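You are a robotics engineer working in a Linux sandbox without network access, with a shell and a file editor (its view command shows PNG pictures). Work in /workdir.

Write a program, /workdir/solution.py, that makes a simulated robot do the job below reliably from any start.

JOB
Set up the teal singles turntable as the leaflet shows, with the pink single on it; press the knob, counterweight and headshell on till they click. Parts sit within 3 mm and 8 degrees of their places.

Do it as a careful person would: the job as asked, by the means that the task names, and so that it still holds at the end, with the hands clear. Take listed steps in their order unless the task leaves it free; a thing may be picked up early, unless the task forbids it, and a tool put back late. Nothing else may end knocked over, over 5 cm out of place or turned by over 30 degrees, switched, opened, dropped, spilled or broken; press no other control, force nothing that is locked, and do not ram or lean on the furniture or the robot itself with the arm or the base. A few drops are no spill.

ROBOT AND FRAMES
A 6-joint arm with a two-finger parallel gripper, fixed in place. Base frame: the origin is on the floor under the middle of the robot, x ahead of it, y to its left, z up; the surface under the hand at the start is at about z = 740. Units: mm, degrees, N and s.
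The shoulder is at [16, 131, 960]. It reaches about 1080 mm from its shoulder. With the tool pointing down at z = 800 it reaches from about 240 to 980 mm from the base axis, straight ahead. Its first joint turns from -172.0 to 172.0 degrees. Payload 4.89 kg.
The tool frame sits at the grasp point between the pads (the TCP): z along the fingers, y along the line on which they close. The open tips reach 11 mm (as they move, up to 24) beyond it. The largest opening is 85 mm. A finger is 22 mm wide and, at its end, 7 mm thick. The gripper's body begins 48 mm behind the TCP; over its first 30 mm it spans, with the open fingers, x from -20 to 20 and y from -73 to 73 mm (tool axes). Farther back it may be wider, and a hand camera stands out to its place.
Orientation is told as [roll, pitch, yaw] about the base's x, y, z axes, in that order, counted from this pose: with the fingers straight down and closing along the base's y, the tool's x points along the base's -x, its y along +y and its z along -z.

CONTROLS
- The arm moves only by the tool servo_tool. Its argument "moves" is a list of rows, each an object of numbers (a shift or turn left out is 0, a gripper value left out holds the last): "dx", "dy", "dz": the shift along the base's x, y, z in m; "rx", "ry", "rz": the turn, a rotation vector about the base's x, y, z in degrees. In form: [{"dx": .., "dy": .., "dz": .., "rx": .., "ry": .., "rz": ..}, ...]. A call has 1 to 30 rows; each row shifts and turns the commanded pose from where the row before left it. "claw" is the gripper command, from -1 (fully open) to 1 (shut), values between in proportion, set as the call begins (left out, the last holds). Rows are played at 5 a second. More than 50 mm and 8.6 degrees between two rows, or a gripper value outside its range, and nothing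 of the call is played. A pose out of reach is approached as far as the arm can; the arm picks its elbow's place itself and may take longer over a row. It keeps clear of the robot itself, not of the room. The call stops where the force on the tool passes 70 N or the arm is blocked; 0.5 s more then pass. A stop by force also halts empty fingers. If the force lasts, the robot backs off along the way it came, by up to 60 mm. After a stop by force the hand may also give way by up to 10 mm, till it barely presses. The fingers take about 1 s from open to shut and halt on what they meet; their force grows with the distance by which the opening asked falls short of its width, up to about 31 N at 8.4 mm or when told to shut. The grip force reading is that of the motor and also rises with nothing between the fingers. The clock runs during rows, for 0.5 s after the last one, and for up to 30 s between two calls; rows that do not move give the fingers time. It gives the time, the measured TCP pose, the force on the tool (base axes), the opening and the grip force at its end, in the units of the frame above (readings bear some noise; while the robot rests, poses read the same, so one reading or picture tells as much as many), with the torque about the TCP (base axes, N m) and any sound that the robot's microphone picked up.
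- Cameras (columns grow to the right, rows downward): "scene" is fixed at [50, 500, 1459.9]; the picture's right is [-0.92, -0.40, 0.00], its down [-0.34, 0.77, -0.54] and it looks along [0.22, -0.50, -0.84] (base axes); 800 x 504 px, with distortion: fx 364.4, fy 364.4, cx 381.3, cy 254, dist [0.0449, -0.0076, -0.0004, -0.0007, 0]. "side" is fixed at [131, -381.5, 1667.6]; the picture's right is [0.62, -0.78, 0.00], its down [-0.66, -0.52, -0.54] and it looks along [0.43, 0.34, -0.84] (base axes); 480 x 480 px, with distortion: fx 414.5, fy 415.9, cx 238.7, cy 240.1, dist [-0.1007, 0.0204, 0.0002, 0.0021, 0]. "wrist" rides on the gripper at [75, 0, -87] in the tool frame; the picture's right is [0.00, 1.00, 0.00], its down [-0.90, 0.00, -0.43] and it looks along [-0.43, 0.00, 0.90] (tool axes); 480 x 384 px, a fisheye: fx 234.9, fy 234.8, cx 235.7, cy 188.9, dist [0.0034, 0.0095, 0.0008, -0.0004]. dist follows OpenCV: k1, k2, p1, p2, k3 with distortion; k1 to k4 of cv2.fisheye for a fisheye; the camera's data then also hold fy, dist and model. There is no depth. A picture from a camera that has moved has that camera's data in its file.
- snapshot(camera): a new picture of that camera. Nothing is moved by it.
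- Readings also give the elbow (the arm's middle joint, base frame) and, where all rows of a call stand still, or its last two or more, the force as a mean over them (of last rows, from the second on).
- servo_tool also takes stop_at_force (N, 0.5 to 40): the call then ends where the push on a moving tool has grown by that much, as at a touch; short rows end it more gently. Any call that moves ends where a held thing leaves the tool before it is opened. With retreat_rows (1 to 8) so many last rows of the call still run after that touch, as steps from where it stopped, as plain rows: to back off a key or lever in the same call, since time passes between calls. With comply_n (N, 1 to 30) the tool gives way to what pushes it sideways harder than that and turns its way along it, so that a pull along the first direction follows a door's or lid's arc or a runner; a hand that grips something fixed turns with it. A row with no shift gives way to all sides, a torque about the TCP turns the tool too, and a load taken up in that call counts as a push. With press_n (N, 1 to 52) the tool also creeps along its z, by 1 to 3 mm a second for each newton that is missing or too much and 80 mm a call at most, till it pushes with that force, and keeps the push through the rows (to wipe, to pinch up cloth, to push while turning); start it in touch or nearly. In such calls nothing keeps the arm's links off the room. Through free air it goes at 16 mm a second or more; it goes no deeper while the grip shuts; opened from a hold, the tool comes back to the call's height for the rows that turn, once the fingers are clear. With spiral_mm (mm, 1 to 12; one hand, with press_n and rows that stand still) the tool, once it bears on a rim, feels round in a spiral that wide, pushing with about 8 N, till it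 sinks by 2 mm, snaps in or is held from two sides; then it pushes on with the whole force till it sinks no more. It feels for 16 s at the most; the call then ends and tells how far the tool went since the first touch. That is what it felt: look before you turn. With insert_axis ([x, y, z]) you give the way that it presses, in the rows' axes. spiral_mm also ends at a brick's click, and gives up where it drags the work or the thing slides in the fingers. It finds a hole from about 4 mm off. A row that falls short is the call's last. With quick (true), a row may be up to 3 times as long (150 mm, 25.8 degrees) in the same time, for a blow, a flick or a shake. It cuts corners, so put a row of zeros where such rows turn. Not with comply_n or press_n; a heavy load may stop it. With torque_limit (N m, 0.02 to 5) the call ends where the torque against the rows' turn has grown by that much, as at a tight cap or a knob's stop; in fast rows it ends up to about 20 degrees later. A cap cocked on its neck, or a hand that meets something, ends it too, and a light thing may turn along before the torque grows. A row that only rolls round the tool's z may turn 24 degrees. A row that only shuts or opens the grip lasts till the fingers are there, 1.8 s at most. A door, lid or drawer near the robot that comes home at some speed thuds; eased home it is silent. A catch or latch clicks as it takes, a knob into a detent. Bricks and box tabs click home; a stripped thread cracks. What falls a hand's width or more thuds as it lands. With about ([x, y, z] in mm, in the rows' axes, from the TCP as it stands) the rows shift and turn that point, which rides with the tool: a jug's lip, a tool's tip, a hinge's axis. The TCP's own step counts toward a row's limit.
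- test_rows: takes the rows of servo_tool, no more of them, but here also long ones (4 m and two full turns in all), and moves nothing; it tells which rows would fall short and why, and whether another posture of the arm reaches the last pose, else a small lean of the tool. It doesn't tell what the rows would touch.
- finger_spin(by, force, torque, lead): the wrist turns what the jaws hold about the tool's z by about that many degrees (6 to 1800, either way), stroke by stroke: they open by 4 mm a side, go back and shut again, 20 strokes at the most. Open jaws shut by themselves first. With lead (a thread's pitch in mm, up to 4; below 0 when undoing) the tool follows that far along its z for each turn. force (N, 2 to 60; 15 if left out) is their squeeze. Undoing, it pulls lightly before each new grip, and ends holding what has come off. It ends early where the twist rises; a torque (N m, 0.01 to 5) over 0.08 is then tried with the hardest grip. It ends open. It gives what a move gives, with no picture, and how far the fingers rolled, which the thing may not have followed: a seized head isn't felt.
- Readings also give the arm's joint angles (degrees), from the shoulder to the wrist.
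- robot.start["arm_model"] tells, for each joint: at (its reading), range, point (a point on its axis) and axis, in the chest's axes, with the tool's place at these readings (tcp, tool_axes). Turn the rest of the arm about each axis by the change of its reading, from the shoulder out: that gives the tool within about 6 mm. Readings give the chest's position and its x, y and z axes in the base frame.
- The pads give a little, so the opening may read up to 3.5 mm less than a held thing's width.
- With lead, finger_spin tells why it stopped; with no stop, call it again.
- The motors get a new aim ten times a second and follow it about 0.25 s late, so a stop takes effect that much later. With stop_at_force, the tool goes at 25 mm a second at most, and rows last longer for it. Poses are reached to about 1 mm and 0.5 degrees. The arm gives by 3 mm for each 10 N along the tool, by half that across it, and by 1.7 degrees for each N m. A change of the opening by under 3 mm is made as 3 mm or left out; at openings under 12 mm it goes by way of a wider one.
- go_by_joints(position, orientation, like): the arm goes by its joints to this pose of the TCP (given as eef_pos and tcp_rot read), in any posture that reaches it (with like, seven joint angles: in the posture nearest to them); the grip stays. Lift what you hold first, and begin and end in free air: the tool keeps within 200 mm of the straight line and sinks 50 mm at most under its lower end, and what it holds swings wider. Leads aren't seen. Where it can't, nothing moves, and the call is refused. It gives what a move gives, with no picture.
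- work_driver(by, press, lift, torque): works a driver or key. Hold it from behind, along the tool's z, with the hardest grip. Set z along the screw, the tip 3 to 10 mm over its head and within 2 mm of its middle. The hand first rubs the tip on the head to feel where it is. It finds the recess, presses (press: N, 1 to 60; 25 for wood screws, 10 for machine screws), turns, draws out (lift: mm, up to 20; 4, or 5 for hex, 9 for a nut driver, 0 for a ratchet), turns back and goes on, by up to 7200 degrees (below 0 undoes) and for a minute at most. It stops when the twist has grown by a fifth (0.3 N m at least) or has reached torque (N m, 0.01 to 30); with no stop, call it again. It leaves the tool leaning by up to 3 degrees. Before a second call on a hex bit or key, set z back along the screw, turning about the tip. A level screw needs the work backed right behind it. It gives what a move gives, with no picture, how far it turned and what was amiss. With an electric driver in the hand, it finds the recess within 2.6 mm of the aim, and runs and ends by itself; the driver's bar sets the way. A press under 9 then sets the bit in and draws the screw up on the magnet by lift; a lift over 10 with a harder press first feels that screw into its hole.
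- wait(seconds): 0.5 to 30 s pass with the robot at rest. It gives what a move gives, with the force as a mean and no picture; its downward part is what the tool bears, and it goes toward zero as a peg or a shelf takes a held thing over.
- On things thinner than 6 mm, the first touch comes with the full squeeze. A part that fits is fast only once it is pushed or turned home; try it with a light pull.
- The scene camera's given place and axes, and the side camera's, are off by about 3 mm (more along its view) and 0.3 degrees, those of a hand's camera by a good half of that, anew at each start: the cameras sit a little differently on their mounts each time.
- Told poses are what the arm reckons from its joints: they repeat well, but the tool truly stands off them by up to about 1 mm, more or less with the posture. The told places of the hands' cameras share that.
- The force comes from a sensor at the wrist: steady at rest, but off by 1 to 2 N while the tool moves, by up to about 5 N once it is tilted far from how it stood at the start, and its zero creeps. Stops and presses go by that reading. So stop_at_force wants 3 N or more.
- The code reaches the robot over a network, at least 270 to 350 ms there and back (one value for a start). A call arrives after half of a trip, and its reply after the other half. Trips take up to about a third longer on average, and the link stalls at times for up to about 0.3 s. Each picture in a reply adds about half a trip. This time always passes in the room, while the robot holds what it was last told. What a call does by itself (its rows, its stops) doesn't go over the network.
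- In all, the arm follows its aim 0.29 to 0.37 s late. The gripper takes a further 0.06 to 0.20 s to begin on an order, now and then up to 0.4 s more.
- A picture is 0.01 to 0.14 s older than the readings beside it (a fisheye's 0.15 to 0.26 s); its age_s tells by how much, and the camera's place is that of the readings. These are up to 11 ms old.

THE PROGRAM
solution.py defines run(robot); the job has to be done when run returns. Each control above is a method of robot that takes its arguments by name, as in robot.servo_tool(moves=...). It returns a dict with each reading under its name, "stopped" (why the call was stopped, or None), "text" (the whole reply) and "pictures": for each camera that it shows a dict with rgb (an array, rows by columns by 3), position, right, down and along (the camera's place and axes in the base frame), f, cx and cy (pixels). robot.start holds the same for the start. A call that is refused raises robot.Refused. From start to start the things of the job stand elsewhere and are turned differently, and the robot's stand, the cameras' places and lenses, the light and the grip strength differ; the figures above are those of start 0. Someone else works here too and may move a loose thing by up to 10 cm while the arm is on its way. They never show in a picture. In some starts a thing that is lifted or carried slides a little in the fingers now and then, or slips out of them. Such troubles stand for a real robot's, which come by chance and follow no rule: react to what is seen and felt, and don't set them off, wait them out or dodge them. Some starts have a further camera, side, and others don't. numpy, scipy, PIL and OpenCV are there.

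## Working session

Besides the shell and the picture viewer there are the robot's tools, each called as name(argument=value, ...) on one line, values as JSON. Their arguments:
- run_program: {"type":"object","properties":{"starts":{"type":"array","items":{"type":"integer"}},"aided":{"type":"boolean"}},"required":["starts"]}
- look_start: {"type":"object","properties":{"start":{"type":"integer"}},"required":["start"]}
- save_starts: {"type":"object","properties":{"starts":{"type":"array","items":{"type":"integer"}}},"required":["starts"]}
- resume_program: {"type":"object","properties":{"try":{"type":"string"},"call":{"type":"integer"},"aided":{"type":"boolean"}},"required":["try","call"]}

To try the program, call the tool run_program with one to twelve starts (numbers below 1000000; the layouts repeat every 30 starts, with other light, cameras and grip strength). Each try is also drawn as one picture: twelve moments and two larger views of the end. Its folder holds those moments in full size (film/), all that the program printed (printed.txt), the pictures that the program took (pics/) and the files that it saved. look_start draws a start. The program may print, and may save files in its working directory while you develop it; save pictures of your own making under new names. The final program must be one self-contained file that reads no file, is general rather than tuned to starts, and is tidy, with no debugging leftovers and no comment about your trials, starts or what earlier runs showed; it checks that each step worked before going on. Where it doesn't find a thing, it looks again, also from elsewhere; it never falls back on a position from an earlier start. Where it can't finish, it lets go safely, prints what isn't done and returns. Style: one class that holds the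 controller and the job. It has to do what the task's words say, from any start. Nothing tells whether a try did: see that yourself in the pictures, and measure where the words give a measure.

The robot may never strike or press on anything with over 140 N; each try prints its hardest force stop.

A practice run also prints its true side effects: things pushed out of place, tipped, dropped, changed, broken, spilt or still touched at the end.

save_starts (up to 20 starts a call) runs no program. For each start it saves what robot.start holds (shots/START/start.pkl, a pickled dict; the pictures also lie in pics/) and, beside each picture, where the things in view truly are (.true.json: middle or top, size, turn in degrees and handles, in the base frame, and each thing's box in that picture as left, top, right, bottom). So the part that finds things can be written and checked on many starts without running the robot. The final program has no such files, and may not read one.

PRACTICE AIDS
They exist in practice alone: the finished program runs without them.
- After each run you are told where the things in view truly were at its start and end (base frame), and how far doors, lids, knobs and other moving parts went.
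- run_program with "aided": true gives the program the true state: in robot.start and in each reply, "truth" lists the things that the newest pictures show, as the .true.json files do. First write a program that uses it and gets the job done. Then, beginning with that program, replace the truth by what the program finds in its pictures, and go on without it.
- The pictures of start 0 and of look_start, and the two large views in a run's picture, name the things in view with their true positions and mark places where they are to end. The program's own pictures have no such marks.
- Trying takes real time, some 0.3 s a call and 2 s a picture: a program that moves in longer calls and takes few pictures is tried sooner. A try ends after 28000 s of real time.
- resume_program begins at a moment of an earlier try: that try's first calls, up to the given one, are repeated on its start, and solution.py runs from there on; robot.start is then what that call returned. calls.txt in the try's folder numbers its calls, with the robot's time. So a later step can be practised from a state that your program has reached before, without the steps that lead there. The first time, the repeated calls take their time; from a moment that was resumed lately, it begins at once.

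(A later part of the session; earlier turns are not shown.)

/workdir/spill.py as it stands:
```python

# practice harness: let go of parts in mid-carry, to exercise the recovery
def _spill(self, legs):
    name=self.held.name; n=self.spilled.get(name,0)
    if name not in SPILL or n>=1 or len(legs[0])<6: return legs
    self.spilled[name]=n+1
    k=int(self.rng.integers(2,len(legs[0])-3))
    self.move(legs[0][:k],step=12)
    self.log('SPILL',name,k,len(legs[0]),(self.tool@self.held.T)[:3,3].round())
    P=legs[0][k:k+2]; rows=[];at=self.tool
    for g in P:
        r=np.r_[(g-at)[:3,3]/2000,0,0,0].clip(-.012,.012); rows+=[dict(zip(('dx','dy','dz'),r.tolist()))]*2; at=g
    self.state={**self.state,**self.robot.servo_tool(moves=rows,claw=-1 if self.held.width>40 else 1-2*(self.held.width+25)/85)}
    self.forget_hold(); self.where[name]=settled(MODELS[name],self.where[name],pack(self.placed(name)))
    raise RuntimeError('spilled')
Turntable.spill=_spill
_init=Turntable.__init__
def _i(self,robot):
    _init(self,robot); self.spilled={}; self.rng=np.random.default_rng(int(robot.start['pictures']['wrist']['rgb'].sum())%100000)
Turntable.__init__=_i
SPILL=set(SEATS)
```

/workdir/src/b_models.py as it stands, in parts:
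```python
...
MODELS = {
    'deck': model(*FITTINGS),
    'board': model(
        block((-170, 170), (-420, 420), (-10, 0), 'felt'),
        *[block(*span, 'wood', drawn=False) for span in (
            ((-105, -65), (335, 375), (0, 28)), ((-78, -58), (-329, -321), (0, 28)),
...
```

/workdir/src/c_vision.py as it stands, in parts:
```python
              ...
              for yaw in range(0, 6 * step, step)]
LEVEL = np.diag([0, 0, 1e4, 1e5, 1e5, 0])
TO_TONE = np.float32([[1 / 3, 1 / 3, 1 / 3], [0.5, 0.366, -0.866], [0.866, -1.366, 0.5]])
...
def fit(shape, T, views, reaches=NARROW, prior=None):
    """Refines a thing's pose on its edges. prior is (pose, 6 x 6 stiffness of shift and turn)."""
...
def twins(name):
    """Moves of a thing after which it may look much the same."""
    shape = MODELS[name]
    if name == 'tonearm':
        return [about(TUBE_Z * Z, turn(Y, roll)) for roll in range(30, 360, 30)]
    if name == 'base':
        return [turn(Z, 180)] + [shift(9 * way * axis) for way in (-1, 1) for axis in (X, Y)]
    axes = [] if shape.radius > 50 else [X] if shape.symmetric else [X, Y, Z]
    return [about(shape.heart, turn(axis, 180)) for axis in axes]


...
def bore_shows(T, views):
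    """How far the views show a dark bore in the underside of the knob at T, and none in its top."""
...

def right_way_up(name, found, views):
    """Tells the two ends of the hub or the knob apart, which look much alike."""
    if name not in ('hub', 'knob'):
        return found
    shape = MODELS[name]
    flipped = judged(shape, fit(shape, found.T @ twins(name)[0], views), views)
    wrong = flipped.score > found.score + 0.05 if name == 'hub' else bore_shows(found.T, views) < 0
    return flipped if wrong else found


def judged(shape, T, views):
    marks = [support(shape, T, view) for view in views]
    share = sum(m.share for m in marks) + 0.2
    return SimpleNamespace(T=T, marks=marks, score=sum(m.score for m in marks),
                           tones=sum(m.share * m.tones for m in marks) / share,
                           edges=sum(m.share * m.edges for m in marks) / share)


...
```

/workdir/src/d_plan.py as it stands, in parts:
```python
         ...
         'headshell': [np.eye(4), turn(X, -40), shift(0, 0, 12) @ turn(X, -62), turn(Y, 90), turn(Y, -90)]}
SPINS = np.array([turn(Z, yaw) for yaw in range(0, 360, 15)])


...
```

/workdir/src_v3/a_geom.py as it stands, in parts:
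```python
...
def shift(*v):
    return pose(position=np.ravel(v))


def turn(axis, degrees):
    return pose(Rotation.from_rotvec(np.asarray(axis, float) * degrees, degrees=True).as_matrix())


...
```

```bash
cd /workdir && sed -n 1,370p src/e_job.py
```

```text
# ---------------------------------------------------------------- the job

HEIGHTS = [748, 758, 770, 783, 797, 813, 830]
STILL = {'dx': 0.0}
OPEN = 85
HUB_PINS = 7.4  # the hub's spindle is thinner than this, its shaft thicker
ASIDE = [(0, 0, 0), (0, 0, 0), (0, 0, 1.4), (0, 0, -1.4), (1.3, 0, 0.5), (-1.3, 0, 0.5)]


def stiffness_in(R, shifts, turns):
    """The stiffness of a prior whose spreads, in mm and degrees, are given along the axes of R."""
    K = np.zeros((6, 6))
    K[:3, :3], K[3:, 3:] = (R @ np.diag(4 / np.square(spread)) @ R.T for spread in (shifts, turns))
    return K


def convincing(found):
    """Whether several views show a thing and all agree on it."""
    return (found.edges > 0.24 and found.edges + max(found.tones, 0) / 2 > 0.33
            and sum(m.share > 0.25 for m in found.marks) > 1 and all(m.edges > 0.17 for m in found.marks if m.share > 0.5))


class Turntable:
    """The arm's controller and the assembly. A step that goes wrong raises RuntimeError and is tried anew."""

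    def __init__(self, robot):
        self.robot, self.state = robot, robot.start
        self.where, self.fitted = {}, []
        self.mount, self.white = np.eye(4), None
        self.held, self.pinch, self.snapped = None, None, False
        self.pictures, self.truth = [], {}  #D

    def log(self, *words):  #D
        print(f"{self.state['t']:.0f}", *words, file=open('log.txt', 'a'))  #D
    #D
    def tell(self, name, found):  #D
        t = self.truth.get(name)  #D
        c = apply(found.T, MODELS[name].middle if name != 'tonearm' else (0, -42, 20.5))  #D
        self.log(f"  {name} p{len(self.pictures)} at {c.round(1)} tilt {angle_between(found.T[:3, 2], Z):.0f} s{found.score:.1f} t{found.tones:.2f} e{found.edges:.2f}",  #D
                 ' '.join(f'{m.share:.1f}/{m.edges:.2f}' for m in found.marks), f"err {(c - t['centre']).round(1)} tt{t['tilt']}" if t else '')  #D
    #D
    def spill(self, legs):  #D
        return legs  #D
    #D
    # ------------------------------------------------------------ moving

    @property
    def tool(self):
        R = Rotation.from_euler('xyz', self.state['tcp_rot'], degrees=True).as_matrix()
        return pose(R @ DOWN[:3, :3], self.state['eef_pos'])

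    @property
    def wrist(self):
        return 1 if self.state['joint angles'][5] > 0 else -1

    def call(self, control, **arguments):
        """Runs one of the robot's controls, keeps its readings, and notices a click or a part that is lost."""
        try:
            self.state = {**self.state, **getattr(self.robot, control)(**arguments)}
        except self.robot.Refused as refusal:
            raise RuntimeError(f'{control} was refused: {refusal}') from refusal
        for words in self.state['text'].splitlines():  #D
            if 'heard' in words or self.state['stopped'] and 'changed by as much' not in words and 'stopped' in words: self.log('   ', words[:150], self.state['finger_gap'])  #D
        for t in self.state.get('truth', []):  #D
            self.truth[next((n for n in ('base', *SEATS)[::-1] if n in t['name'].replace('singles turntable', 'base').replace('tonearm counter', '')), t['name'])] = t  #D
        self.snapped |= 'heard: snap' in self.state['text']
        if self.held and (self.state['finger_gap'] < 1 or 'left the tool' in str(self.state['stopped'])):
            name = self.forget_hold()
            self.log('lost at', self.where[name][:3, 3].round())  #D
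            self.where[name] = settled(MODELS[name], self.where[name], pack(self.placed(name)))
            raise RuntimeError(f'the {name} slipped out of the fingers')

    def placed(self, *left_out):
        """The solids in the room, as (pose, solid) pairs."""
        things = [(T, s) for name, T in self.where.items() if name not in left_out for s in MODELS[name].bulk]
        return things + self.surroundings()

    def surroundings(self):
        return [(self.where['board'], s) for s in (LEAFLET, CLUTTER) if 'board' in self.where] + [(np.eye(4), TABLE)]

    def servo(self, legs, step=47.0, **options):
        """Plays legs of tool poses with a pause after each; returns why the arm stopped, if it did."""
        rows, at = [], self.tool
        for leg in legs:
            for goal in leg:
                length, angle = apart(at, goal)
                count = int(max(length / step, angle / 8.4)) + 1
                row = np.r_[(goal - at)[:3, 3] / 1000, rotation_vector(goal[:3, :3] @ at[:3, :3].T)] / count
                rows += [dict(zip(('dx', 'dy', 'dz', 'rx', 'ry', 'rz'), row.tolist()))] * count
                at = goal
            rows.append(STILL)
        for done in range(0, len(rows), 30):
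            self.call('servo_tool', moves=rows[done:done + 30], **options)
            if self.state['stopped']:
                break
        return self.state['stopped']

    def move(self, *legs, **options):
        stopped = self.servo(legs, **options)
        if stopped:
            raise RuntimeError(f'the arm {stopped}')

    def feel(self, goal, force=6):
        """Creeps towards a pose; returns whether a touch ended that."""
        return bool(self.servo([[goal]], step=1.3, stop_at_force=force))

    def press(self, way, force, **options):
        self.call('servo_tool', moves=[STILL] * 3, press_n=force, insert_axis=way.tolist(), **options)

    def settle(self, goal):
        for _ in range(3):
            if max(apart(self.tool, goal)) > 0.4:
                self.move([goal])

    def rise(self, by):
        self.move([raised(self.tool, self.tool[2, 3] + by, self.wrist)], step=15)

    def travel(self, goal):
        """Goes to a pose through free air; a part in the hand is carried low and slowly."""
        points = hand(round(self.state['finger_gap'])).points
        if self.held:
            points = np.vstack([points, apply(self.held.T, MODELS[self.held.name].hull)])
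        legs = route(pack(self.placed()), self.tool, goal, points, self.wrist, low=bool(self.held))
        if legs is None:
            raise RuntimeError('there is no free way')
        if self.held: legs = self.spill(legs)  #D
        self.move(*legs, step=12 if self.held else 47)
        if max(apart(self.tool, goal)) > 6:
            raise RuntimeError('the arm fell short')

    def bend_wrist(self, goal, wrist):
        """Where the wrist has to bend the other way for a goal, changes the posture high above it."""
        if wrist != self.wrist:
            if self.servo([[raised(self.tool, 1000, self.wrist)]], step=12 if self.held else 47) and self.tool[2, 3] < 940:
                raise RuntimeError('the arm could not rise')
            goal = raised(goal, 1030, wrist)
            rpy = Rotation.from_matrix(goal[:3, :3] @ DOWN[:3, :3]).as_euler('xyz', degrees=True)
            self.call('go_by_joints', position=goal[:3, 3].tolist(), orientation=rpy.tolist(),
                      like=np.insert(arm_joints(goal, wrist), 2, 0).tolist())
            if self.state['stopped'] or wrist != self.wrist:
                raise RuntimeError('the arm could not change its posture')

    def fingers(self, opening):
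        self.call('servo_tool', moves=[STILL], claw=float(np.clip(1 - 2 * opening / OPEN, -1, 1)))

    # ------------------------------------------------------------ looking

    def picture(self):
        self.call('snapshot', camera='wrist')
        self.pictures.append(dict(tool=self.tool, gap=self.state['finger_gap'], where=dict(self.where), mount=self.mount, white=self.white, fitted=list(self.fitted), held=self.held and (self.held.name, self.held.T), hold=self.held and dict(vars(self.held)), truth=dict(self.truth)))  #D
        return self.state['pictures']['wrist']

    def look(self):
        return make_view(self.picture(), self.mount, self.white, self.tool, self.state['finger_gap'])

    def look_from(self, poses):
        views = []
        for T in sorted(poses, key=lambda T: T[1, 3] * np.sign(np.mean(poses, 0)[1, 3] - self.tool[1, 3])):
            self.bend_wrist(T, 1)
            self.travel(T)
            views.append(self.look())
        return views

    def look_around(self, name, target, yaws, near):
        world, others = pack(self.placed()), pack(self.placed(name))
        poses = [viewpoint(world, others, target, heading(target) + yaw, near) for yaw in yaws]
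        return self.look_from([T for T in poses if T is not None])

    def look_over(self, nearer=0):
        """Pictures of the whole board and the table before it."""
        x, y = self.where['board'][:2, 3]
        camera = apply(tool_at((0, 0, 0), 0, 5), HAND_CAMERA[:3, 3])
        return self.look_from([tool_at((max(x - 220 - nearer, 400), y + along, 1060) - camera, 0, 5)
                               for along in (-480, -240, 0, 240, 480)])

    def look_behind(self):
        """Pictures from the sides of the board's far half, where the base and the single hide things."""
        world, nothing = pack(self.placed()), pack([])
        targets = apply(self.where['board'], [(70, along, 0) for along in (-380, -190, 0, 190, 380)])
        poses = [viewpoint(world, nothing, target, heading(target) + yaw, 260) for target in targets for yaw in (-80, 80)]
        return self.look_from([T for T in poses if T is not None])

    def scenes(self, name, views):
        return [scene_for(name, view, self.where) for view in views]

    def note(self, name, T):
        """Takes down a thing's new pose. What is fitted on it goes along, and the counterweight keeps its ends."""
        if name == 'weight':
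            before = self.where[name][:3, 2] if name in self.where else -self.where['board'][:3, 1]
            T = T @ turn(X, 180) if T[:3, 2] @ before < 0 else T
        for part in self.fitted:
            if SEATS[part].host == name:
                self.note(part, T @ inverse(self.where[name]) @ self.where[part])
        self.where[name] = T

    def search(self, name, views, along=530):
        """The likeliest finds of a thing in the views of the whole board, up to so far along it from its middle."""
        scenes, shape = self.scenes(name, views), MODELS[name]
        places = spots(shape, scenes, self.where['board'][:2, 3] - (20, 0), (350, along),
                       [DECK_Z] if name == 'base' else HEIGHTS, pack(self.surroundings()), 4 if shape.radius < 50 else 1)
        finds = seek(name, scenes, places)
        self.tell(name, finds[0])  #D
        return finds

    def find_board(self):
        for x, y in ((610, 0), (560, 150), (560, -150)):
            self.travel(tool_at((x, y, 1150), 0, 15))
            picture = self.picture()
            self.white = table_colour(picture['rgb'])
            view = make_view(picture, self.mount, self.white, self.tool, self.state['finger_gap'])
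            found = find_board(view)
            self.tell('board', found)  #D
            if found.edges > 0.22 and found.tones > -0.2:
                self.where['board'] = found.T
                self.white = self.white * felt_cast(view, found.T)
                return
        raise RuntimeError('the board is not in sight')

    def calibrate(self, things, views):
        """Corrects the camera's mount on level things, each given as name, model, height and views."""
        starts = [shift(0, 0, z - self.where[name][2, 3]) @ self.where[name] for name, _, z, _ in things]
        starts = [about(T[:3, 3], swing(T[:3, 2], Z)) @ T for T in starts]
        self.mount, poses = calibrate([(MODELS[shape], T, self.scenes(name, seen))
                                       for (name, shape, _, seen), T in zip(things, starts)], self.mount)
        self.where.update((thing[0], T) for thing, T in zip(things, poses))
        for view in views:
            view.T = view.told @ self.mount
        self.log('mount', self.mount[:3, 3].round(2), rotation_vector(self.mount[:3, :3]).round(2))  #D

    def fit_level(self, name, views):
        T = self.where[name]
        self.note(name, fit(MODELS[name], T, self.scenes(name, views), WIDE, (T, LEVEL)))

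    def look_at_base(self):
        return self.look_around('base', apply(self.where['base'], (30, 10, 5)), (-90, -30, 30, 90), 190)

    def survey(self):
        """Finds the board, the base and all parts, and learns how the camera sits on the hand."""
        self.where, self.mount = {}, np.eye(4)
        self.find_board()
        wide = self.look_over()
        for name in ('base', 'single', 'platter'):
            self.note(name, self.search(name, wide)[0].T)
        large = [('single', 'single', 795.0), ('platter', 'platter', BOARD_Z)]
        large = [thing for thing in large if abs(self.where[thing[0]][2, 3] - thing[2]) < 7]
        self.calibrate([(*thing, wide) for thing in [('board', 'board', BOARD_Z), ('base', 'base', DECK_Z)] + large], wide)
        for name in ('adapter', 'hub', 'tonearm', 'wheel', 'headshell', 'knob', 'weight'):
            self.note(name, self.search(name, wide)[0].T)
        close = self.look_at_base()
        self.fit_level('base', close)
        self.calibrate([('base', 'deck', DECK_Z, close)] + [(*thing, wide + close) for thing in large], wide + close)
        self.fit_level('board', wide)
        self.confirm_base(close)

    def survey_again(self):
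        """Brings the poses of the base and of the loose parts up to date."""
        wide = self.look_over()
        for name in ['base'] + [part for part in SEATS if part not in self.fitted]:
            scenes, shape, T = self.scenes(name, wide), MODELS[name], self.where[name]
            if judged(shape, fit(shape, T, scenes, prior=(T, stiffness_in(np.eye(3), (1, 1, 1), (1, 1, 1)))), scenes).edges < 0.22:
                found = self.search(name, wide)[0]
                self.note(name, found.T if found.edges > 0.17 and found.score > 0.8 else T)
        close = self.look_at_base()
        self.fit_level('base', close)
        self.confirm_base(close)

    def recognise(self, name, views):
        """The best pose of a part in close views, with a leaning towards the pose that is expected."""
        if self.sits(name):
            self.confirm_base(views)
        scenes, shape, T = self.scenes(name, views), MODELS[name], self.where[name]
        expected = right_way_up(name, judged(shape, fit(shape, T, scenes, WIDE[2:]), scenes), scenes)
        if convincing(expected) and self.sits(name, expected.T):
            return expected
        places = spots(shape, scenes, apply(T, shape.heart)[:2], (120, 120), HEIGHTS, pack(self.surroundings()),
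                       3 if shape.radius < 50 else 1)
        best = seek(name, scenes, places)[0]
        return expected if expected.score > best.score - 0.03 else right_way_up(name, best, scenes)

    def guesses(self, name):
        """Where a part may be: its last known pose, then what new looks over the whole table suggest."""
        yield self.where[name]
        for look, along in ((self.look_over, 530), (self.look_behind, 530), (lambda: self.look_over(80), 650)):
            finds = self.search(name, look(), along)
            yield from (found.T for found in finds[:3] if found is finds[0] or found.score > 0.2)

    def locate(self, name):
        """Finds a part's exact pose; where it isn't seen, looks again from other sides and over the whole table."""
        shape, last_seen = MODELS[name], self.where[name]
        for guess in self.guesses(name):
            self.note(name, guess)
            for aside in (0, 25, -25):
                target = apply(self.where[name], shape.middle)
                views = self.look_around(name, target, np.array([-65, 0, 65]) + aside, 135 + shape.size / 4)
                if len(views) < 2:
                    continue
                found = self.recognise(name, views)
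                self.tell(name, found)  #D
                if found.edges < 0.17:
                    break
                self.note(name, found.T)
                if convincing(found) and np.linalg.norm(apply(found.T, shape.middle) - target) < 35:
                    return
            self.note(name, last_seen)
        raise RuntimeError(f'the {name} was not found')

    def refit(self, name, views, shifts=(1.5, 1.5, 0.2), turns=(0.1, 0.1, 1)):
        """A thing's pose refined within about these spreads, with its support."""
        scenes, T = self.scenes(name, views), self.where[name]
        found = judged(MODELS[name], fit(MODELS[name], T, scenes, NARROW, (T, stiffness_in(np.eye(3), shifts, turns))), scenes)
        self.log(f'  refit {name} p{len(self.pictures)} by {(found.T - T)[:3, 3].round(1)} {rotation_vector(found.T[:3, :3] @ T[:3, :3].T).round(1)} t{found.tones:.2f} e{found.edges:.2f} sh{found.marks[0].share:.2f}')  #D
        return found

    def confirm(self, name):
        """Checks that a part is still where it was seen; returns the small shift by which it lies off."""
        found, middle = self.refit(name, [self.look()]), MODELS[name].middle
        if found.marks[0].share > 0.3 and found.edges + min(found.tones, 0) / 4 < 0.17:
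            raise RuntimeError(f'the {name} has moved')
        return shift(apply(found.T, middle) - apply(self.where[name], middle))

    def confirm_base(self, views):
        """Checks that the turntable is still where it was, and refines its pose."""
        T = self.where['base']
        parts = [reframed(inverse(T) @ self.where[name], s) for name in self.fitted for s in MODELS[name].solids]
        shape = model(reframed(np.eye(4), MODELS['base'].solids[0], drawn=False), *FITTINGS, *parts)
        loose = {name: P for name, P in self.where.items() if name not in self.fitted}
        scenes = [scene_for('base', view, loose) for view in views]
        refined = fit(shape, T, scenes, NARROW, (T, stiffness_in(np.eye(3), (1, 1, 0.2), (0.1, 0.1, 0.3))))
        marks = np.concatenate([np.zeros(0)] + [edge_marks(shape, refined, scene) for scene in scenes])
        self.log(f'  confirm base p{len(self.pictures)} by {(refined - T)[:3, 3].round(1)} {rotation_vector(refined[:3, :3] @ T[:3, :3].T).round(1)} e{marks.sum()/max(len(marks),1):.2f} n{len(marks)}')  #D
        if len(marks) > 15 and marks.mean() < 0.25:
            raise RuntimeError('the base has moved')
        self.note('base', refined)

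    def check_hold(self, view):
        """Sees how the held part sits between the fingers; returns whether it has slid."""
        name, tool = self.held.name, self.tool
        shape, scenes = MODELS[name], [scene_for(name, view, self.where, held=True)]

        def fitted(T, shifts, turns, reaches=NARROW):
            return judged(shape, fit(shape, T, scenes, reaches, (T, stiffness_in(tool[:3, :3], shifts, turns))), scenes)

        firm = fitted(tool @ self.held.T, (1.5, 0.4, 0.7), (0.6, 2, 0.6))
        pads = (0, 0, tip_reach(self.held.width) - 8)
        slides = [shift(x, 0, z) @ about(pads, turn(Y, lean)) for x, z, lean in product((-5, 0, 5), (-4, 0, 4, 8), (-12, 0, 12))]
        loose = max((fitted(tool @ slide @ self.held.T, (5, 0.4, 5), (0.6, 10, 0.6), (6, 4, 3, 2, 2, 1.5)) for slide in slides),
                    key=lambda found: found.score)
        for tag, found in (('hold', firm), ('loose', loose)):  #D
            H = inverse(tool) @ found.T  #D
            self.log(f'  {tag} {name} p{len(self.pictures)} by {(apply(H, shape.middle) - apply(self.held.T, shape.middle)).round(1)} {rotation_vector(H[:3, :3] @ self.held.T[:3, :3].T).round(1)} s{found.score:.2f} t{found.tones:.2f} e{found.edges:.2f} sh{found.marks[0].share:.2f}',  #D
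                     f"err {((apply(found.T, shape.middle if name != 'tonearm' else (0, -42, 20.5)) - self.truth[name]['centre']) @ tool[:3, :3]).round(1)} tt{self.truth[name]['tilt']}" if name in self.truth else '')  #D
        before, after = (to_pixels(view, apply(found.T, shape.hull))[0] for found in (firm, loose))
        slid = (loose.edges > firm.edges + 0.08 and loose.score > firm.score + 0.15
                and np.linalg.norm(after - before, axis=1).mean() > 1.5)
        if slid: self.log('  slid')  #D
        self.held.T = inverse(tool) @ (loose if slid or self.held.misses == 1 else firm).T
        return slid

    # ------------------------------------------------------------ handling

    def seat_pose(self, name):
        return self.where[SEATS[name].host] @ SEATS[name].T

    def goals(self, name):
        """The poses in which a held part may be let go. The single, held by its hole, is let go above the adapter."""
        return shift(0, 0, 18 if name == 'single' else 0) @ self.seat_pose(name) @ alike(name)

    def way_out(self, name):
```

```bash
cd /workdir && sed -n 371,720p src/e_job.py
```

```text
        """The step that takes a part from its seat to free air."""
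        return -self.where[SEATS[name].host][:3, :3] @ SEATS[name].way * (SEATS[name].length + 18)

    def sits(self, name, T=None, within=(2.3, 5)):
        """Whether a part, where it is or else at T, is on its seat."""
        T = self.where[name] if T is None else T
        return all(np.less(differ(MODELS[name], T, nearest_alike(name, self.seat_pose(name), T)), within))

    def plan_rest(self, name, T, plan):
        """Lets plan(goals) lay a part at a roomy spot, in the best attitude it can and headed to suit the next grip."""
        placed = self.placed(name)
        spot = roomy_spot(MODELS[name], T, self.where['board'], placed)
        better = [(self.goals(name), self.way_out(name))]
        for attitude in RESTS[name] + [pose(T[:3, :3])]:
            headings = rests(name, attitude, spot)
            anyhow = plan(np.vstack(headings))
            if anyhow is not None:
                handy = [poses for poses in headings if any(plan_grip(name, poses[0], placed, *aim) for aim in better)]
                best = plan(np.vstack(handy)) if handy else None
                return anyhow if best is None else best
            better.append((np.vstack(headings), 25 * Z))
        return None

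    def withdraw(self, opening):
        """Opens the fingers and draws them back."""
        self.fingers(opening)
        self.move([self.tool @ shift(0, 0, -30)], step=15)
        self.rise(25)
        self.fingers(OPEN)

    def take_hold(self, name, T, width, release):
        """Shuts the fingers on a part that lies at T in the tool's frame, and checks that they have it."""
        self.fingers(width - 5 if width == SINGLE_WIDTH else 0)
        self.log(f"  gap {self.state['finger_gap']} for {width} force {self.state['wrist_force']}")  #D
        if not max(width - 4.5, 1) < self.state['finger_gap'] < width + 3:
            raise RuntimeError(f'the {name} is not between the fingers')
        if name == 'hub' and width < 10 and (self.state['finger_gap'] > HUB_PINS) != (width > HUB_PINS):
            T = T @ twins(name)[0]
            self.log('  flip the hub')  #D
        del self.where[name]
        self.held = SimpleNamespace(name=name, T=T, width=width, release=release, misses=0)

    def forget_hold(self):
        held, self.held = self.held, None
        self.where[held.name] = self.tool @ held.T
        return held.name

    def let_go(self):
        opening = self.held.release
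        self.forget_hold()
        self.withdraw(opening)

    def pick(self, name):
        """Takes a part with a grip that suits its seat, or else with one that can lay it down another way."""
        T, placed, out = self.where[name], self.placed(name), self.way_out(name)
        plan = plan_grip(name, T, placed, self.goals(name), out)
        plan = plan or self.plan_rest(name, T, lambda goals: plan_grip(name, T, placed, goals, 25 * Z))
        if plan is None:
            raise RuntimeError(f'no grip suits the {name}')
        self.log(f'plan {name} {plan.cost:.1f} w{plan.width} tilt', round(angle_between((plan.start @ plan.grip)[:3, 2], -Z)))  #D
        engaged = self.sits(name, within=(SEATS[name].length, 15))
        tool = plan.start @ plan.grip
        self.travel(tool @ shift(0, 0, -45))
        try:
            self.fingers(plan.opening)
            tool = self.confirm(name) @ tool
            self.move([tool @ shift(0, 0, -24)])
            self.move([tool], step=3, stop_at_force=8)
            self.settle(tool)
            if name == 'single' and self.feel(tool @ shift(0, 0, 6), 3):
                self.move([self.tool @ shift(0, 0, -1)])
            deeper = (inverse(tool) @ self.tool)[2, 3] if name == 'single' else 0
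            self.take_hold(name, shift(0, 0, -deeper) @ inverse(plan.grip), plan.width, plan.release)
        except RuntimeError:
            self.withdraw(plan.opening)
            raise
        if engaged:
            self.move([shift(out) @ self.tool], step=3, stop_at_force=12)
        world, points = pack(self.placed()), apply(self.tool @ self.held.T, MODELS[name].hull)
        self.rise(next((by for by in (18, 25, 32) if distance(world, points + by * Z).min() > 12), 40))

    def put_down(self):
        """Lays the held part down at a free spot; where its grip suits no way of lying, as it is."""
        name, shape, T = self.held.name, MODELS[self.held.name], self.tool @ self.held.T
        goal = self.plan_rest(name, T, lambda goals: plan_place(self.held, self.placed(), goals, 25 * Z))
        spare = 70 if goal is None else 0
        if goal is None:
            goal = shift(roomy_spot(shape, T, self.where['board'], self.placed()) - apply(T, shape.middle) + spare * Z) @ T
        self.log('put down', name, goal[:3, 3].round(), goal[:3, 2].round(2))  #D
        tool = goal @ inverse(self.held.T)
        self.travel(shift(25 * Z) @ tool)
        self.feel(shift(-(spare + 2) * Z) @ tool, 4)
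        self.let_go()

    def present(self):
        """Brings the held part before its seat and checks both by eye; returns the pose that the part is to take."""
        name = self.held.name
        for _ in range(3):
            goal = plan_place(self.held, self.placed(), self.goals(name), self.way_out(name))
            if goal is None:
                return None
            self.travel(shift(self.way_out(name)) @ goal @ inverse(self.held.T))
            view = self.look()
            slid = self.check_hold(view)
            self.where[name] = self.tool @ self.held.T
            try:
                self.confirm_base([view])
                if SEATS[name].host != 'base':
                    self.note(SEATS[name].host, self.refit(SEATS[name].host, [view]).T)
            finally:
                del self.where[name]
            if not slid:
                break
        return nearest_alike(name, self.goals(name)[0], goal)

    def insert(self, goal):
        """Pushes the held part onto its seat; returns whether it can be let go there, and else backs it off."""
        name, place, out = self.held.name, SEATS[self.held.name], self.way_out(self.held.name)
        home, way = goal @ inverse(self.held.T), -unit(out)
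        if place.host != 'base':
            home = shift(self.where[place.host][:3, :3] @ ASIDE[self.held.misses]) @ home

        def entered():
            self.log(f"  short {(home - self.tool)[:3, 3] @ way:.1f} off {(self.tool - home)[:3, 3].round(1)}", self.state['wrist_force'])  #D
            short = (home - self.tool)[:3, 3]
            return place.length - short @ way if np.linalg.norm(np.cross(short, way)) < 4.5 else 0

        self.settle(shift(-(place.length + 4) * way) @ home)
        self.snapped = False
        self.feel(shift(1.5 * way) @ home)
        if place.host == 'base':
            if entered() < 3 and not self.snapped:
                self.press(way, 8, spiral_mm=4)
                self.log('  spiral')  #D
            for force in (8, 12, 16, 20) if place.clicks else ():
                if not self.snapped and 3 < entered() < place.length + 3:
                    self.press(way, force)
        elif entered() > 1 and not self.snapped:
            self.feel(shift(min(3, 7 + entered() - place.length) * way) @ home, 7)
        if self.snapped or place.host == 'base' and entered() > 3:
            return True
        if name == 'weight' and entered() > place.length - 8:
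            self.held.T = self.held.T @ turn(X, 180)
            self.log('  flip the weight')  #D
        else:
            self.held.misses += 1
            self.log('  missed')  #D
        self.move([shift(out) @ home], step=3, stop_at_force=8)
        return False

    def deliver(self):
        """Fits the held part; where that doesn't work with this grip, lays it down to be taken anew."""
        name = self.held.name
        for _ in range(2 if SEATS[name].host == 'base' else len(ASIDE)):
            goal = self.present()
            if goal is None:
                break
            if self.insert(goal):
                if SEATS[name].clicks and self.snapped:
                    self.fitted.append(name)
                self.let_go()
                self.where[name] = nearest_alike(name, self.seat_pose(name), goal)
                return
        self.put_down()

    def press_knob(self):
        """Presses the knob down on its shaft with the shut finger tips."""
        top = apply(self.seat_pose('knob'), (0, 0, 16 + tip_reach(0)))
        world = pack(self.placed('knob'))
        tool = min((tool_at(top, yaw) for yaw in range(-150, 180, 30)), key=lambda T: stand_cost(world, T, 0, 0, [25 * Z]))
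        self.travel(shift(25 * Z) @ tool)
        self.fingers(0)
        self.snapped = False
        self.feel(tool)
        for force in (12, 18, 24, 30):
            if not self.snapped:
                self.press(-Z, force)
        if self.snapped:
            self.fitted.append('knob')
        self.rise(35)
        self.fingers(OPEN)

    def pinch_single(self, stance):
        """Takes the single off its stand by the edge."""
        middle = apply(self.where['single'], MODELS['single'].middle)
        tool, lifted = (level_tool(middle + up * Z, stance.yaw, pitch, stance.roll) for up, pitch in ((0, stance.pitch), (30, 0)))
        before = drawn_back(tool)
        self.fingers(PINCH_OPENING)
        self.bend_wrist(before, stance.wrist)
        self.travel(raised(before, before[2, 3] + 50, stance.wrist))
        self.confirm('single')
        try:
            self.move([before], step=15)
            self.settle(before)
            self.move([tool], step=3, stop_at_force=6)
            self.settle(tool)
            self.take_hold('single', inverse(lifted) @ shift(middle + 30 * Z - MODELS['single'].middle), 2, PINCH_OPENING)
        except RuntimeError:
            self.fingers(PINCH_OPENING)
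            self.move([before], step=10)
            raise
        self.move([lifted], step=4)
        self.look()  #D

    def lay_single(self):
        """Lowers the pinched single's hole over the adapter's cone and lets it slide down."""
        stance = self.pinch.place
        tool = level_tool(apply(self.where['base'], OVER_CONE), stance.yaw, stance.pitch, stance.roll)
        above = shift((20 + 2.7 * stance.pitch) * Z) @ tool
        self.bend_wrist(above, stance.wrist)
        self.travel(above)
        self.look()  #D
        self.settle(above)
        self.servo([[tool]], step=2, stop_at_force=8)
        self.log(f"  gap {self.state['finger_gap']} force {self.state['wrist_force']} off {(self.tool - tool)[:3, 3].round(1)}")  #D
        self.forget_hold()
        self.where['single'] = self.seat_pose('single')
        self.fingers(PINCH_OPENING)
        self.move([drawn_back(self.tool)], step=10)
        self.rise(70)
        self.fingers(OPEN)

    def nudge_single(self):
        """Pushes the single's low edge towards the spindle till its hole drops over the adapter."""
        T, seat = self.where['single'], self.seat_pose('single')
        off = (T - seat)[:3, 3] * (1, 1, 0)
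        out = unit(off + 40 * T[:3, 2] * (1, 1, 0))
        reach = np.linalg.norm(off) + 10
        world = pack(self.placed('single'))
        tools = [tool_at(seat[:3, 3] + (87 + half) * out + (tip_reach(0) - 8) * Z, heading(out) + yaw)
                 for yaw, half in ((0, 11), (90, 7.5), (180, 11), (270, 7.5))]
        costs = [stand_cost(world, tool, 0, 0, [reach * out, reach * out + 45 * Z]) for tool in tools]
        if min(costs) == np.inf:
            raise RuntimeError('there is no room beside the single')
        tool = tools[np.argmin(costs)]
        self.log('nudge', reach - 10, out.round(2))  #D
        self.fingers(0)
        self.travel(shift(reach * out + 45 * Z) @ tool)
        self.move([shift(reach * out) @ tool], step=3, stop_at_force=5)
        self.feel(tool, 4)
        self.move([shift(6 * out) @ self.tool])
        self.rise(60)
        self.fingers(OPEN)
        self.where['single'] = seat

    def handle_single(self):
        """The single is nudged where it hangs on the adapter, pinched on its stand, and else taken by hole and edge."""
        T, centre = self.where['single'], apply(self.where['base'], OVER_CONE)
        if np.linalg.norm(T[:3, 3] - centre) < 30:
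            return self.nudge_single()
        level = angle_between(T[:3, 2], Z) < 4
        self.pinch = plan_pinch(T, self.placed('single'), centre) if level else None
        if self.pinch:
            self.log('plan single', [(s.yaw, s.pitch, s.wrist, s.roll) for s in (self.pinch.pick, self.pinch.place)])  #D
            self.pinch_single(self.pinch.pick)
            return self.lay_single()
        self.log('annulus')  #D
        self.pick('single')
        goal = self.present()
        if goal is None:
            return self.put_down()
        self.settle(shift(8 * Z) @ goal @ inverse(self.held.T))
        self.feel(goal @ inverse(self.held.T), 4)
        self.let_go()
        self.where['single'] = self.seat_pose('single')

    # ------------------------------------------------------------ the steps

    def inspect(self, name):
        """Looks at a part that has clicked home, and at what the push may have shifted."""
        shown = name if SEATS[name].host == 'base' else SEATS[name].host
        views = self.look_around(shown, apply(self.where[shown], MODELS[shown].middle), (-65, 0, 65), 175)
        self.confirm_base(views)
        self.note(shown, self.refit(shown, views, (1, 1, 1), (1, 1, 1)).T)
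        self.refit(name, views, (1, 1, 1), (1, 1, 1))  #D
        if not self.sits(shown):
            raise RuntimeError(f'the {shown} is out of its place')

    def install(self, name):
        """Works on a part until it is seen in its place and, if it is one that clicks, was heard to."""
        for _ in range(7):
            if name in self.fitted:
                return self.inspect(name)
            self.locate(name)
            self.log(f'== {name}', (inverse(self.seat_pose(name)) @ self.where[name])[:3, 3].round(1), self.sits(name))  #D
            if self.sits(name) and not SEATS[name].clicks:
                return self.fitted.append(name)
            if self.sits(name) and name == 'knob':
                self.press_knob()
            elif name == 'single':
                self.handle_single()
            else:
                self.pick(name)
                self.deliver()
        raise RuntimeError(f'the {name} does not go into its place')

    def free_hand(self):
        """Lays down what the hand holds, and lifts it clear and open."""
        self.call('wait', seconds=1.5)
        self.rise(50 if self.tool[2, 3] < 950 else 0)
        if self.held and self.held.name == 'single' and self.pinch:
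            self.lay_single()
        elif self.held:
            self.put_down()
        self.fingers(OPEN)

    def persist(self, step, *arguments):
        """Tries a step until it works; after a setback the hand is freed and everything is looked at anew."""
        for attempt in range(9):
            try:
                if attempt:
                    self.free_hand()
                    if step != self.survey:
                        self.survey_again()
                return step(*arguments)
            except RuntimeError as error:
                trouble = str(error)
                self.log('!!', trouble[:150])  #D
        raise RuntimeError(trouble)

    def give_up(self, trouble):
        """Tells what isn't done, lays down what the hand holds and leaves it open."""
        missing = [name for name in SEATS if name not in self.fitted]
        print(f'Not done: {", ".join(missing) or "the last check"} ({trouble}).')
        for _ in range(3):
            with suppress(RuntimeError):
                return self.free_hand()
        with suppress(RuntimeError):
            self.feel(shift((TABLE_Z - self.tool[2, 3]) * Z) @ self.tool, 4)
            self.withdraw(OPEN)

    def run(self):
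        try:
            self.persist(self.survey)
            for name in SEATS:
                self.persist(self.install, name)
            self.persist(self.inspect, 'weight')
            self.persist(self.free_hand)
        except RuntimeError as trouble:
            self.give_up(trouble)
        finally:  #D
            import pickle  #D
            pickle.dump(self.pictures, open('log.pkl', 'wb'))  #D


def run(robot):
    Turntable(robot).run()
```

```bash
cd /workdir && cp -r src src_v4 && cat lg.py rv.py t16.py t14.py && ls runs | tail -30
```

```text
"""lg.py RUNGLOB [all] -> notable log lines"""
import sys,glob,re
for d in sorted(glob.glob('/workdir/runs/'+sys.argv[1])):
    try: L=open(d+'/log.txt').read().splitlines()
    except Exception: print(d,'no log'); continue
    done=[l.split()[2] for l in L if ' == ' in l and l.endswith('True')]
    print('##',d.split('/')[-1],L[-1].split()[0],'s; last:',L[-1][:70])
    for l in L:
        if len(sys.argv)>2 or re.search(r'!!|SPILL|lost|missed|flip|spiral|put down|nudge|thud|stopped|slid|annulus',l): print('   ',l[:170])
"""rv.py run name:pic ... -> overlays of the pose believed after that picture"""
from dev import *
def load(d):
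    d=glob.glob('/workdir/runs/'+d)[0]; L=pickle.load(open(d+'/log.pkl','rb')); F=sorted(glob.glob(d+'/pics/*wrist.png'),key=lambda f:int(os.path.basename(f).split('_')[0]))[1:]
    for l,f in zip(L,F): l['file']=f
    return [None]+L
def view(l): return mkview(l['file'],l['white'],l['mount'],l['gap'],l['tool'])
if __name__=='__main__':
    ims=[]; S=int(os.environ.get('S',330))
    for a in sys.argv[1:]:
        if ':' not in a and '_' in a: L=load(a); continue
        if ':' not in a: ims.append(cv2.resize(cv2.imread(L[int(a)]['file'])[::-1,::-1],(S*5//4,S))); continue
        n,p,*q=a.split(':'); p=int(p); v=view(L[p]); nxt=L[min(int(q[0]) if q else p+1,len(L)-1)]
        held=nxt['held'] if nxt['held'] and nxt['held'][0]==n else L[p]['held'] if L[p]['held'] and L[p]['held'][0]==n else None
        T=L[p]['tool']@held[1] if held else nxt['where'][n]
        ims.append(overlay(MODELS[n],T,scene_for(n,v,L[p]['where'],bool(held)),S=S,draw=not os.environ.get('RAW')))
    sheet(ims,int(os.environ.get('C',4)),'v/s.png')
from rv import *
exec(open('src/e_job.py').read())
def job(L,p):
    j=Turntable(SimpleNamespace(start={'t':0})); j.where=dict(L[p]['where']); j.fitted=L[p]['fitted']; j.truth=L[p]['truth']; j.log=lambda *a: print(*a); return j
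if __name__=='__main__':
  L=load('019_start94'); j=job(L,115); name='adapter'; T=j.where[name]; print(show(T), show(j.where['board']))
  for dx in (0,-50,100):
    for yaw in range(0,360,45):
        P=shift(dx,0,10*(dx>0))@about(T[:3,3],turn(Z,yaw))@T; t=time.time()
        if dx>0: P=shift(0,200,0)@P
        p=plan_grip(name,P,j.placed(name),j.goals(name),j.way_out(name))
        print(dx,yaw,P[:3,2].round(1),p and (round(p.cost,1),round(angle_between((p.start@p.grip)[:3,2],-Z))),'%.1f'%(time.time()-t))
from rv import *
exec(open('src/e_job.py').read())
L=load(sys.argv[1]); name=sys.argv[2]
def job(p):
    j=Turntable(SimpleNamespace(start={'t':0})); j.where=dict(L[p]['where']); j.fitted=L[p]['fitted']; j.truth=L[p]['truth']; j.log=lambda *a: print(*a); return j
for r in sys.argv[3:]:
    a,b=map(int,r.split('-')); j=job(b); t=time.time()
    if b-a==4: f=j.search(name,[view(L[p]) for p in range(a,b+1)]); print([ (x.T[:3,3].round(),round(x.score,1)) for x in f],time.time()-t); T=f[0].T
    else:
        j.where[name]=shift(20,20,0)@T if 'T' in dir() else j.where[name]; f=j.recognise(name,[view(L[p]) for p in range(a,b+1)]); j.tell(name,f); print(time.time()-t)
017_start68
017_start70
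017_start76
017_start78
017_start84
017_start87
017_start89
018_start93
019_start103
019_start104
019_start107
019_start110
019_start111
019_start113
019_start116
019_start118
019_start94
019_start97
020_start103
020_start110
020_start111
020_start113
020_start116
020_start118
020_start120
020_start125
020_start129
020_start135
020_start94
020_start97
```

```bash
cd /workdir && cat dev.py t18.py; python build.py final
```

```text
import glob,json,sys,os,pickle,time
def build(pat='src/[a-d]_*.py'):
    return ''.join(open(f).read() for f in sorted(glob.glob('/workdir/'+pat)))
exec(compile(build(),'built','exec'))
np.set_printoptions(linewidth=200,suppress=True,precision=2)
cv2.setNumThreads(1)
def picture(f):
    c=json.load(open(f.replace('.png','.json'))); c['rgb']=cv2.imread(f)[:,:,::-1].copy(); return c
def mkview(f,white,mount=np.eye(4),gap=85,tool=None):
    c=picture(f); tool=pose(np.array([c['right'],c['down'],c['along']]).T,c['position'])@inverse(HAND_CAMERA) if tool is None else tool; v=make_view(c,mount,white,tool,gap); v.rgb=c['rgb']; return v
def overlay(shape,T,view,S=380,half=None,draw=True):
    uv=to_pixels(view,apply(T,shape.hull))[0]; c=(uv.min(0)+uv.max(0))/2; h=half or np.ptp(uv,axis=0).max()*.6+4
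    k=S/(2*h); im=cv2.warpAffine(view.rgb[:,:,::-1].copy(),np.array([[k,0,S/2-k*c[0]],[0,k,S/2-k*c[1]]]),(S,S),flags=cv2.INTER_CUBIC)
    if draw:
      for p in outline(shape,T,view)[1]:
        cv2.circle(im,tuple(int(x) for x in np.round(((p-c)*k+S/2)*8)),8,(255,0,255),-1,cv2.LINE_AA,3)
    return im[::-1,::-1].copy()
def sheet(ims,cols,out):
    h=max(i.shape[0] for i in ims); w=max(i.shape[1] for i in ims); rows=(len(ims)+cols-1)//cols
    M=np.zeros((rows*h,cols*w,3),np.uint8)
    for k,i in enumerate(ims): M[k//cols*h:k//cols*h+i.shape[0],k%cols*w:k%cols*w+i.shape[1]]=i
    cv2.imwrite(out,M)
def show(T): return f"{T[:3,3].round(2)} z{T[:3,2].round(3)} yaw {heading(T[:3,0]):.1f}"
from t16 import *
def chain(j,name,T):
    out=[]
    for k in range(5):
        j.where[name]=T; placed=j.placed(name)
        p=plan_grip(name,T,placed,j.goals(name),j.way_out(name))
        if p: return out+[f'seat w{p.width} c{p.cost:.1f}']
        p=j.plan_rest(name,T,lambda goals: plan_grip(name,T,placed,goals,25*Z))
        if not p: return out+['NONE']
        held=SimpleNamespace(T=inverse(p.grip),width=p.width,release=p.release)
        g=j.plan_rest(name,p.start,lambda goals: plan_place(held,placed,goals,25*Z))
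        tilt=angle_between(g[:3,2],Z)
        out.append(f'to {tilt:.0f} w{p.width} c{p.cost:.1f} t{angle_between((p.start@p.grip)[:3,2],-Z):.0f}')
        T=g
        if name=='headshell' and 20<tilt<80: T=lying(MODELS[name],(shift(g[:3,3])@turn(Z,heading(g[:3,0])))[None],750)[0]
    return out+['LOOP']
if __name__=='__main__':
  for r,p,name in (('019_start118',-1,'knob'),('019_start110',-1,'tonearm'),('019_start97',-1,'headshell'),('019_start111',-1,'headshell'),('019_start113',-1,'headshell'),('019_start116',-1,'headshell')):
    L=load(r); j=job(L,p); t=time.time(); print(r,name,chain(j,name,j.where[name]),'%.0f s'%(time.time()-t),flush=True)
1819 lines
```

```bash
cd /workdir && grep -n "platter" runs/020_start116/log.txt | head -40; python rv.py 020_start116 platter:66:69 platter:67:69 platter:68:69 69
```

```text
4:18   platter p6 at [818.4 233.4 758.7] tilt 0 s1.9 t0.57 e0.39 0.4/0.32 1.0/0.40 0.7/0.40 1.0/0.47 0.0/0.00 err [-1.6 -1.6  0.7] tt0
45:269   platter p40 at [844.7 173.3 757.8] tilt 0 s2.0 t0.63 e0.44 0.5/0.42 1.0/0.44 0.4/0.53 0.8/0.50 0.1/0.68 err [-1.3 -0.7 -0.2] tt0
60:381   platter p55 at [845.8 173.6 758.1] tilt 0 s3.5 t0.77 e0.65 1.0/0.69 1.0/0.69 1.0/0.71 err [-0.2 -0.4  0.1] tt0
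61:381 == platter [ -43.3 -195.3  -44.4] False
62:381 plan platter 0.5 w55 tilt 0
63:388   refit platter p56 by [-0.5  0.1 -0. ] [ 0.  -0.  -0.1] t0.73 e0.61 sh0.92
65:407 SPILL platter 16 28 [830.  57. 841.]
67:429   platter p61 at [830.4  56.1 801.5] tilt 7 s1.6 t0.31 e0.42 0.9/0.45 0.5/0.40 0.6/0.43 0.8/0.48 0.6/0.45 err [ 0.4 -0.9 -0.5] tt7
69:462   platter p68 at [830.3  56.1 802. ] tilt 7 s1.8 t0.50 e0.41 1.0/0.45 1.0/0.45 1.0/0.42 err [ 0.3 -0.9 -0. ] tt7
70:462 == platter [-25.2 -76.9  -0.5] False
71:462 plan platter 0.4 w55 tilt 7
72:470   refit platter p69 by [-0.2 -0.6  0. ] [0. 0. 0.] t0.56 e0.36 sh0.93
75:533   platter p81 at [830.2  56.1 802. ] tilt 7 s1.8 t0.51 e0.41 1.0/0.45 1.0/0.44 1.0/0.41 err [ 0.2 -0.9  0. ] tt7
76:533 == platter [-25.2 -77.1  -0.4] False
77:533 plan platter 0.4 w55 tilt 7
78:542   refit platter p82 by [-0.1 -0.7  0. ] [ 0. -0.  0.] t0.56 e0.39 sh0.92
81:605   platter p94 at [830.   56.1 802. ] tilt 7 s1.8 t0.50 e0.41 1.0/0.45 1.0/0.45 1.0/0.42 err [ 0.  -0.9 -0. ] tt7
82:605 == platter [-25.2 -76.8  -0.4] False
83:605 plan platter 0.4 w55 tilt 7
84:614   refit platter p95 by [-0.  -0.6  0. ] [ 0.  0. -0.] t0.57 e0.39 sh0.92
87:678   platter p107 at [830.1  55.9 802. ] tilt 7 s1.8 t0.50 e0.41 1.0/0.45 1.0/0.45 1.0/0.43 err [ 0.1 -1.1  0. ] tt7
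88:678 == platter [-25.1 -76.9  -0.3] False
89:678 plan platter 0.4 w55 tilt 7
90:687   refit platter p108 by [ 0.  -0.5  0. ] [ 0. -0.  0.] t0.55 e0.39 sh0.91
93:751   platter p120 at [830.1  56.  802.1] tilt 7 s1.8 t0.50 e0.42 1.0/0.46 1.0/0.46 1.0/0.42 err [ 0.1 -1.   0.1] tt7
94:751 == platter [-25.2 -76.9  -0.3] False
95:751 plan platter 0.4 w55 tilt 7
96:760   refit platter p121 by [ 0.  -0.6  0. ] [ 0. -0. -0.] t0.55 e0.39 sh0.91
99:824   platter p133 at [830.1  56.  802.2] tilt 7 s1.8 t0.50 e0.41 1.0/0.45 1.0/0.45 1.0/0.41 err [ 0.1 -1.   0.2] tt7
100:824 == platter [-25.2 -76.8  -0.2] False
101:824 plan platter 0.4 w55 tilt 7
102:834   refit platter p134 by [-0.2 -0.6  0. ] [ 0. -0.  0.] t0.56 e0.37 sh0.92
105:896   platter p146 at [830.1  56.1 802. ] tilt 7 s1.8 t0.50 e0.42 1.0/0.45 1.0/0.46 1.0/0.42 err [ 0.1 -0.9  0. ] tt7
106:896 == platter [-25.2 -77.   -0.2] False
107:896 plan platter 0.4 w55 tilt 7
108:906   refit platter p147 by [-0.1 -0.5  0. ] [ 0. -0. -0.] t0.56 e0.38 sh0.92
111:969   platter p159 at [830.2  56.  802.1] tilt 7 s1.8 t0.50 e0.40 1.0/0.43 1.0/0.44 1.0/0.41 err [ 0.2 -1.   0.1] tt7
112:969 == platter [-25.3 -76.8  -0.2] False
113:969 plan platter 0.4 w55 tilt 7
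114:979   refit platter p160 by [-0.1 -0.8  0. ] [ 0.   0.  -0.1] t0.55 e0.40 sh0.92
```

View /workdir/v/s.png

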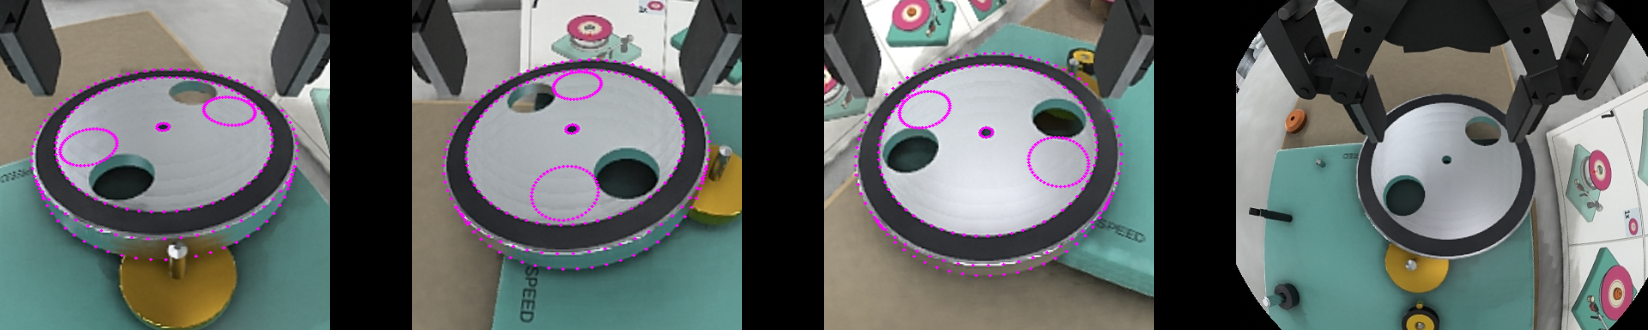

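```bash
cd /workdir && python - <<'E'
import re
p='src/c_vision.py'; s=open(p).read()
s=s.replace("""        return [turn(Z, 180)] + [shift(9 * way * axis) for way in (-1, 1) for axis in (X, Y)]
""","""        return [turn(Z, 180)] + [shift(9 * way * axis) for way in (-1, 1) for axis in (X, Y)]
    if name == 'platter':
        return list(SPINS[1:12])
""")
a=s.index("def right_way_up"); b=s.index("def judged")
s=s[:a]+'''def told_apart(name, found, views):
    """Settles what a fit leaves open: which end of the hub or the knob is up, and where the platter's holes are."""
    if name not in ('hub', 'knob', 'platter'):
        return found
    shape = MODELS[name]
    twin = max((judged(shape, fit(shape, found.T @ move, views), views) for move in twins(name)), key=lambda f: f.score)
    wrong = bore_shows(found.T, views) < 0 if name == 'knob' else twin.score > found.score + 0.05
    return twin if wrong else found


'''+s[b:]
s=s.replace("LEVEL = np.diag","SPINS = np.array([turn(Z, yaw) for yaw in range(0, 360, 15)])\nLEVEL = np.diag")
open(p,'w').write(s)
p='src/d_plan.py'; s=open(p).read()
s=s.replace("SPINS = np.array([turn(Z, yaw) for yaw in range(0, 360, 15)])\n","")
open(p,'w').write(s)
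p='src/e_job.py'; s=open(p).read()
s=s.replace("right_way_up","told_apart")
open(p,'w').write(s)
E
python t14.py 020_start116 platter 66-68; python rv.py 020_start103 163 164 165 156 020_start118 138 139 140 131
```

```text
  platter p0 at [830.2  56.  802. ] tilt 7 s3.2 t0.63 e0.64 1.0/0.69 1.0/0.69 1.0/0.66 err [ 0.2 -1.   0. ] tt7
5.936923265457153
```

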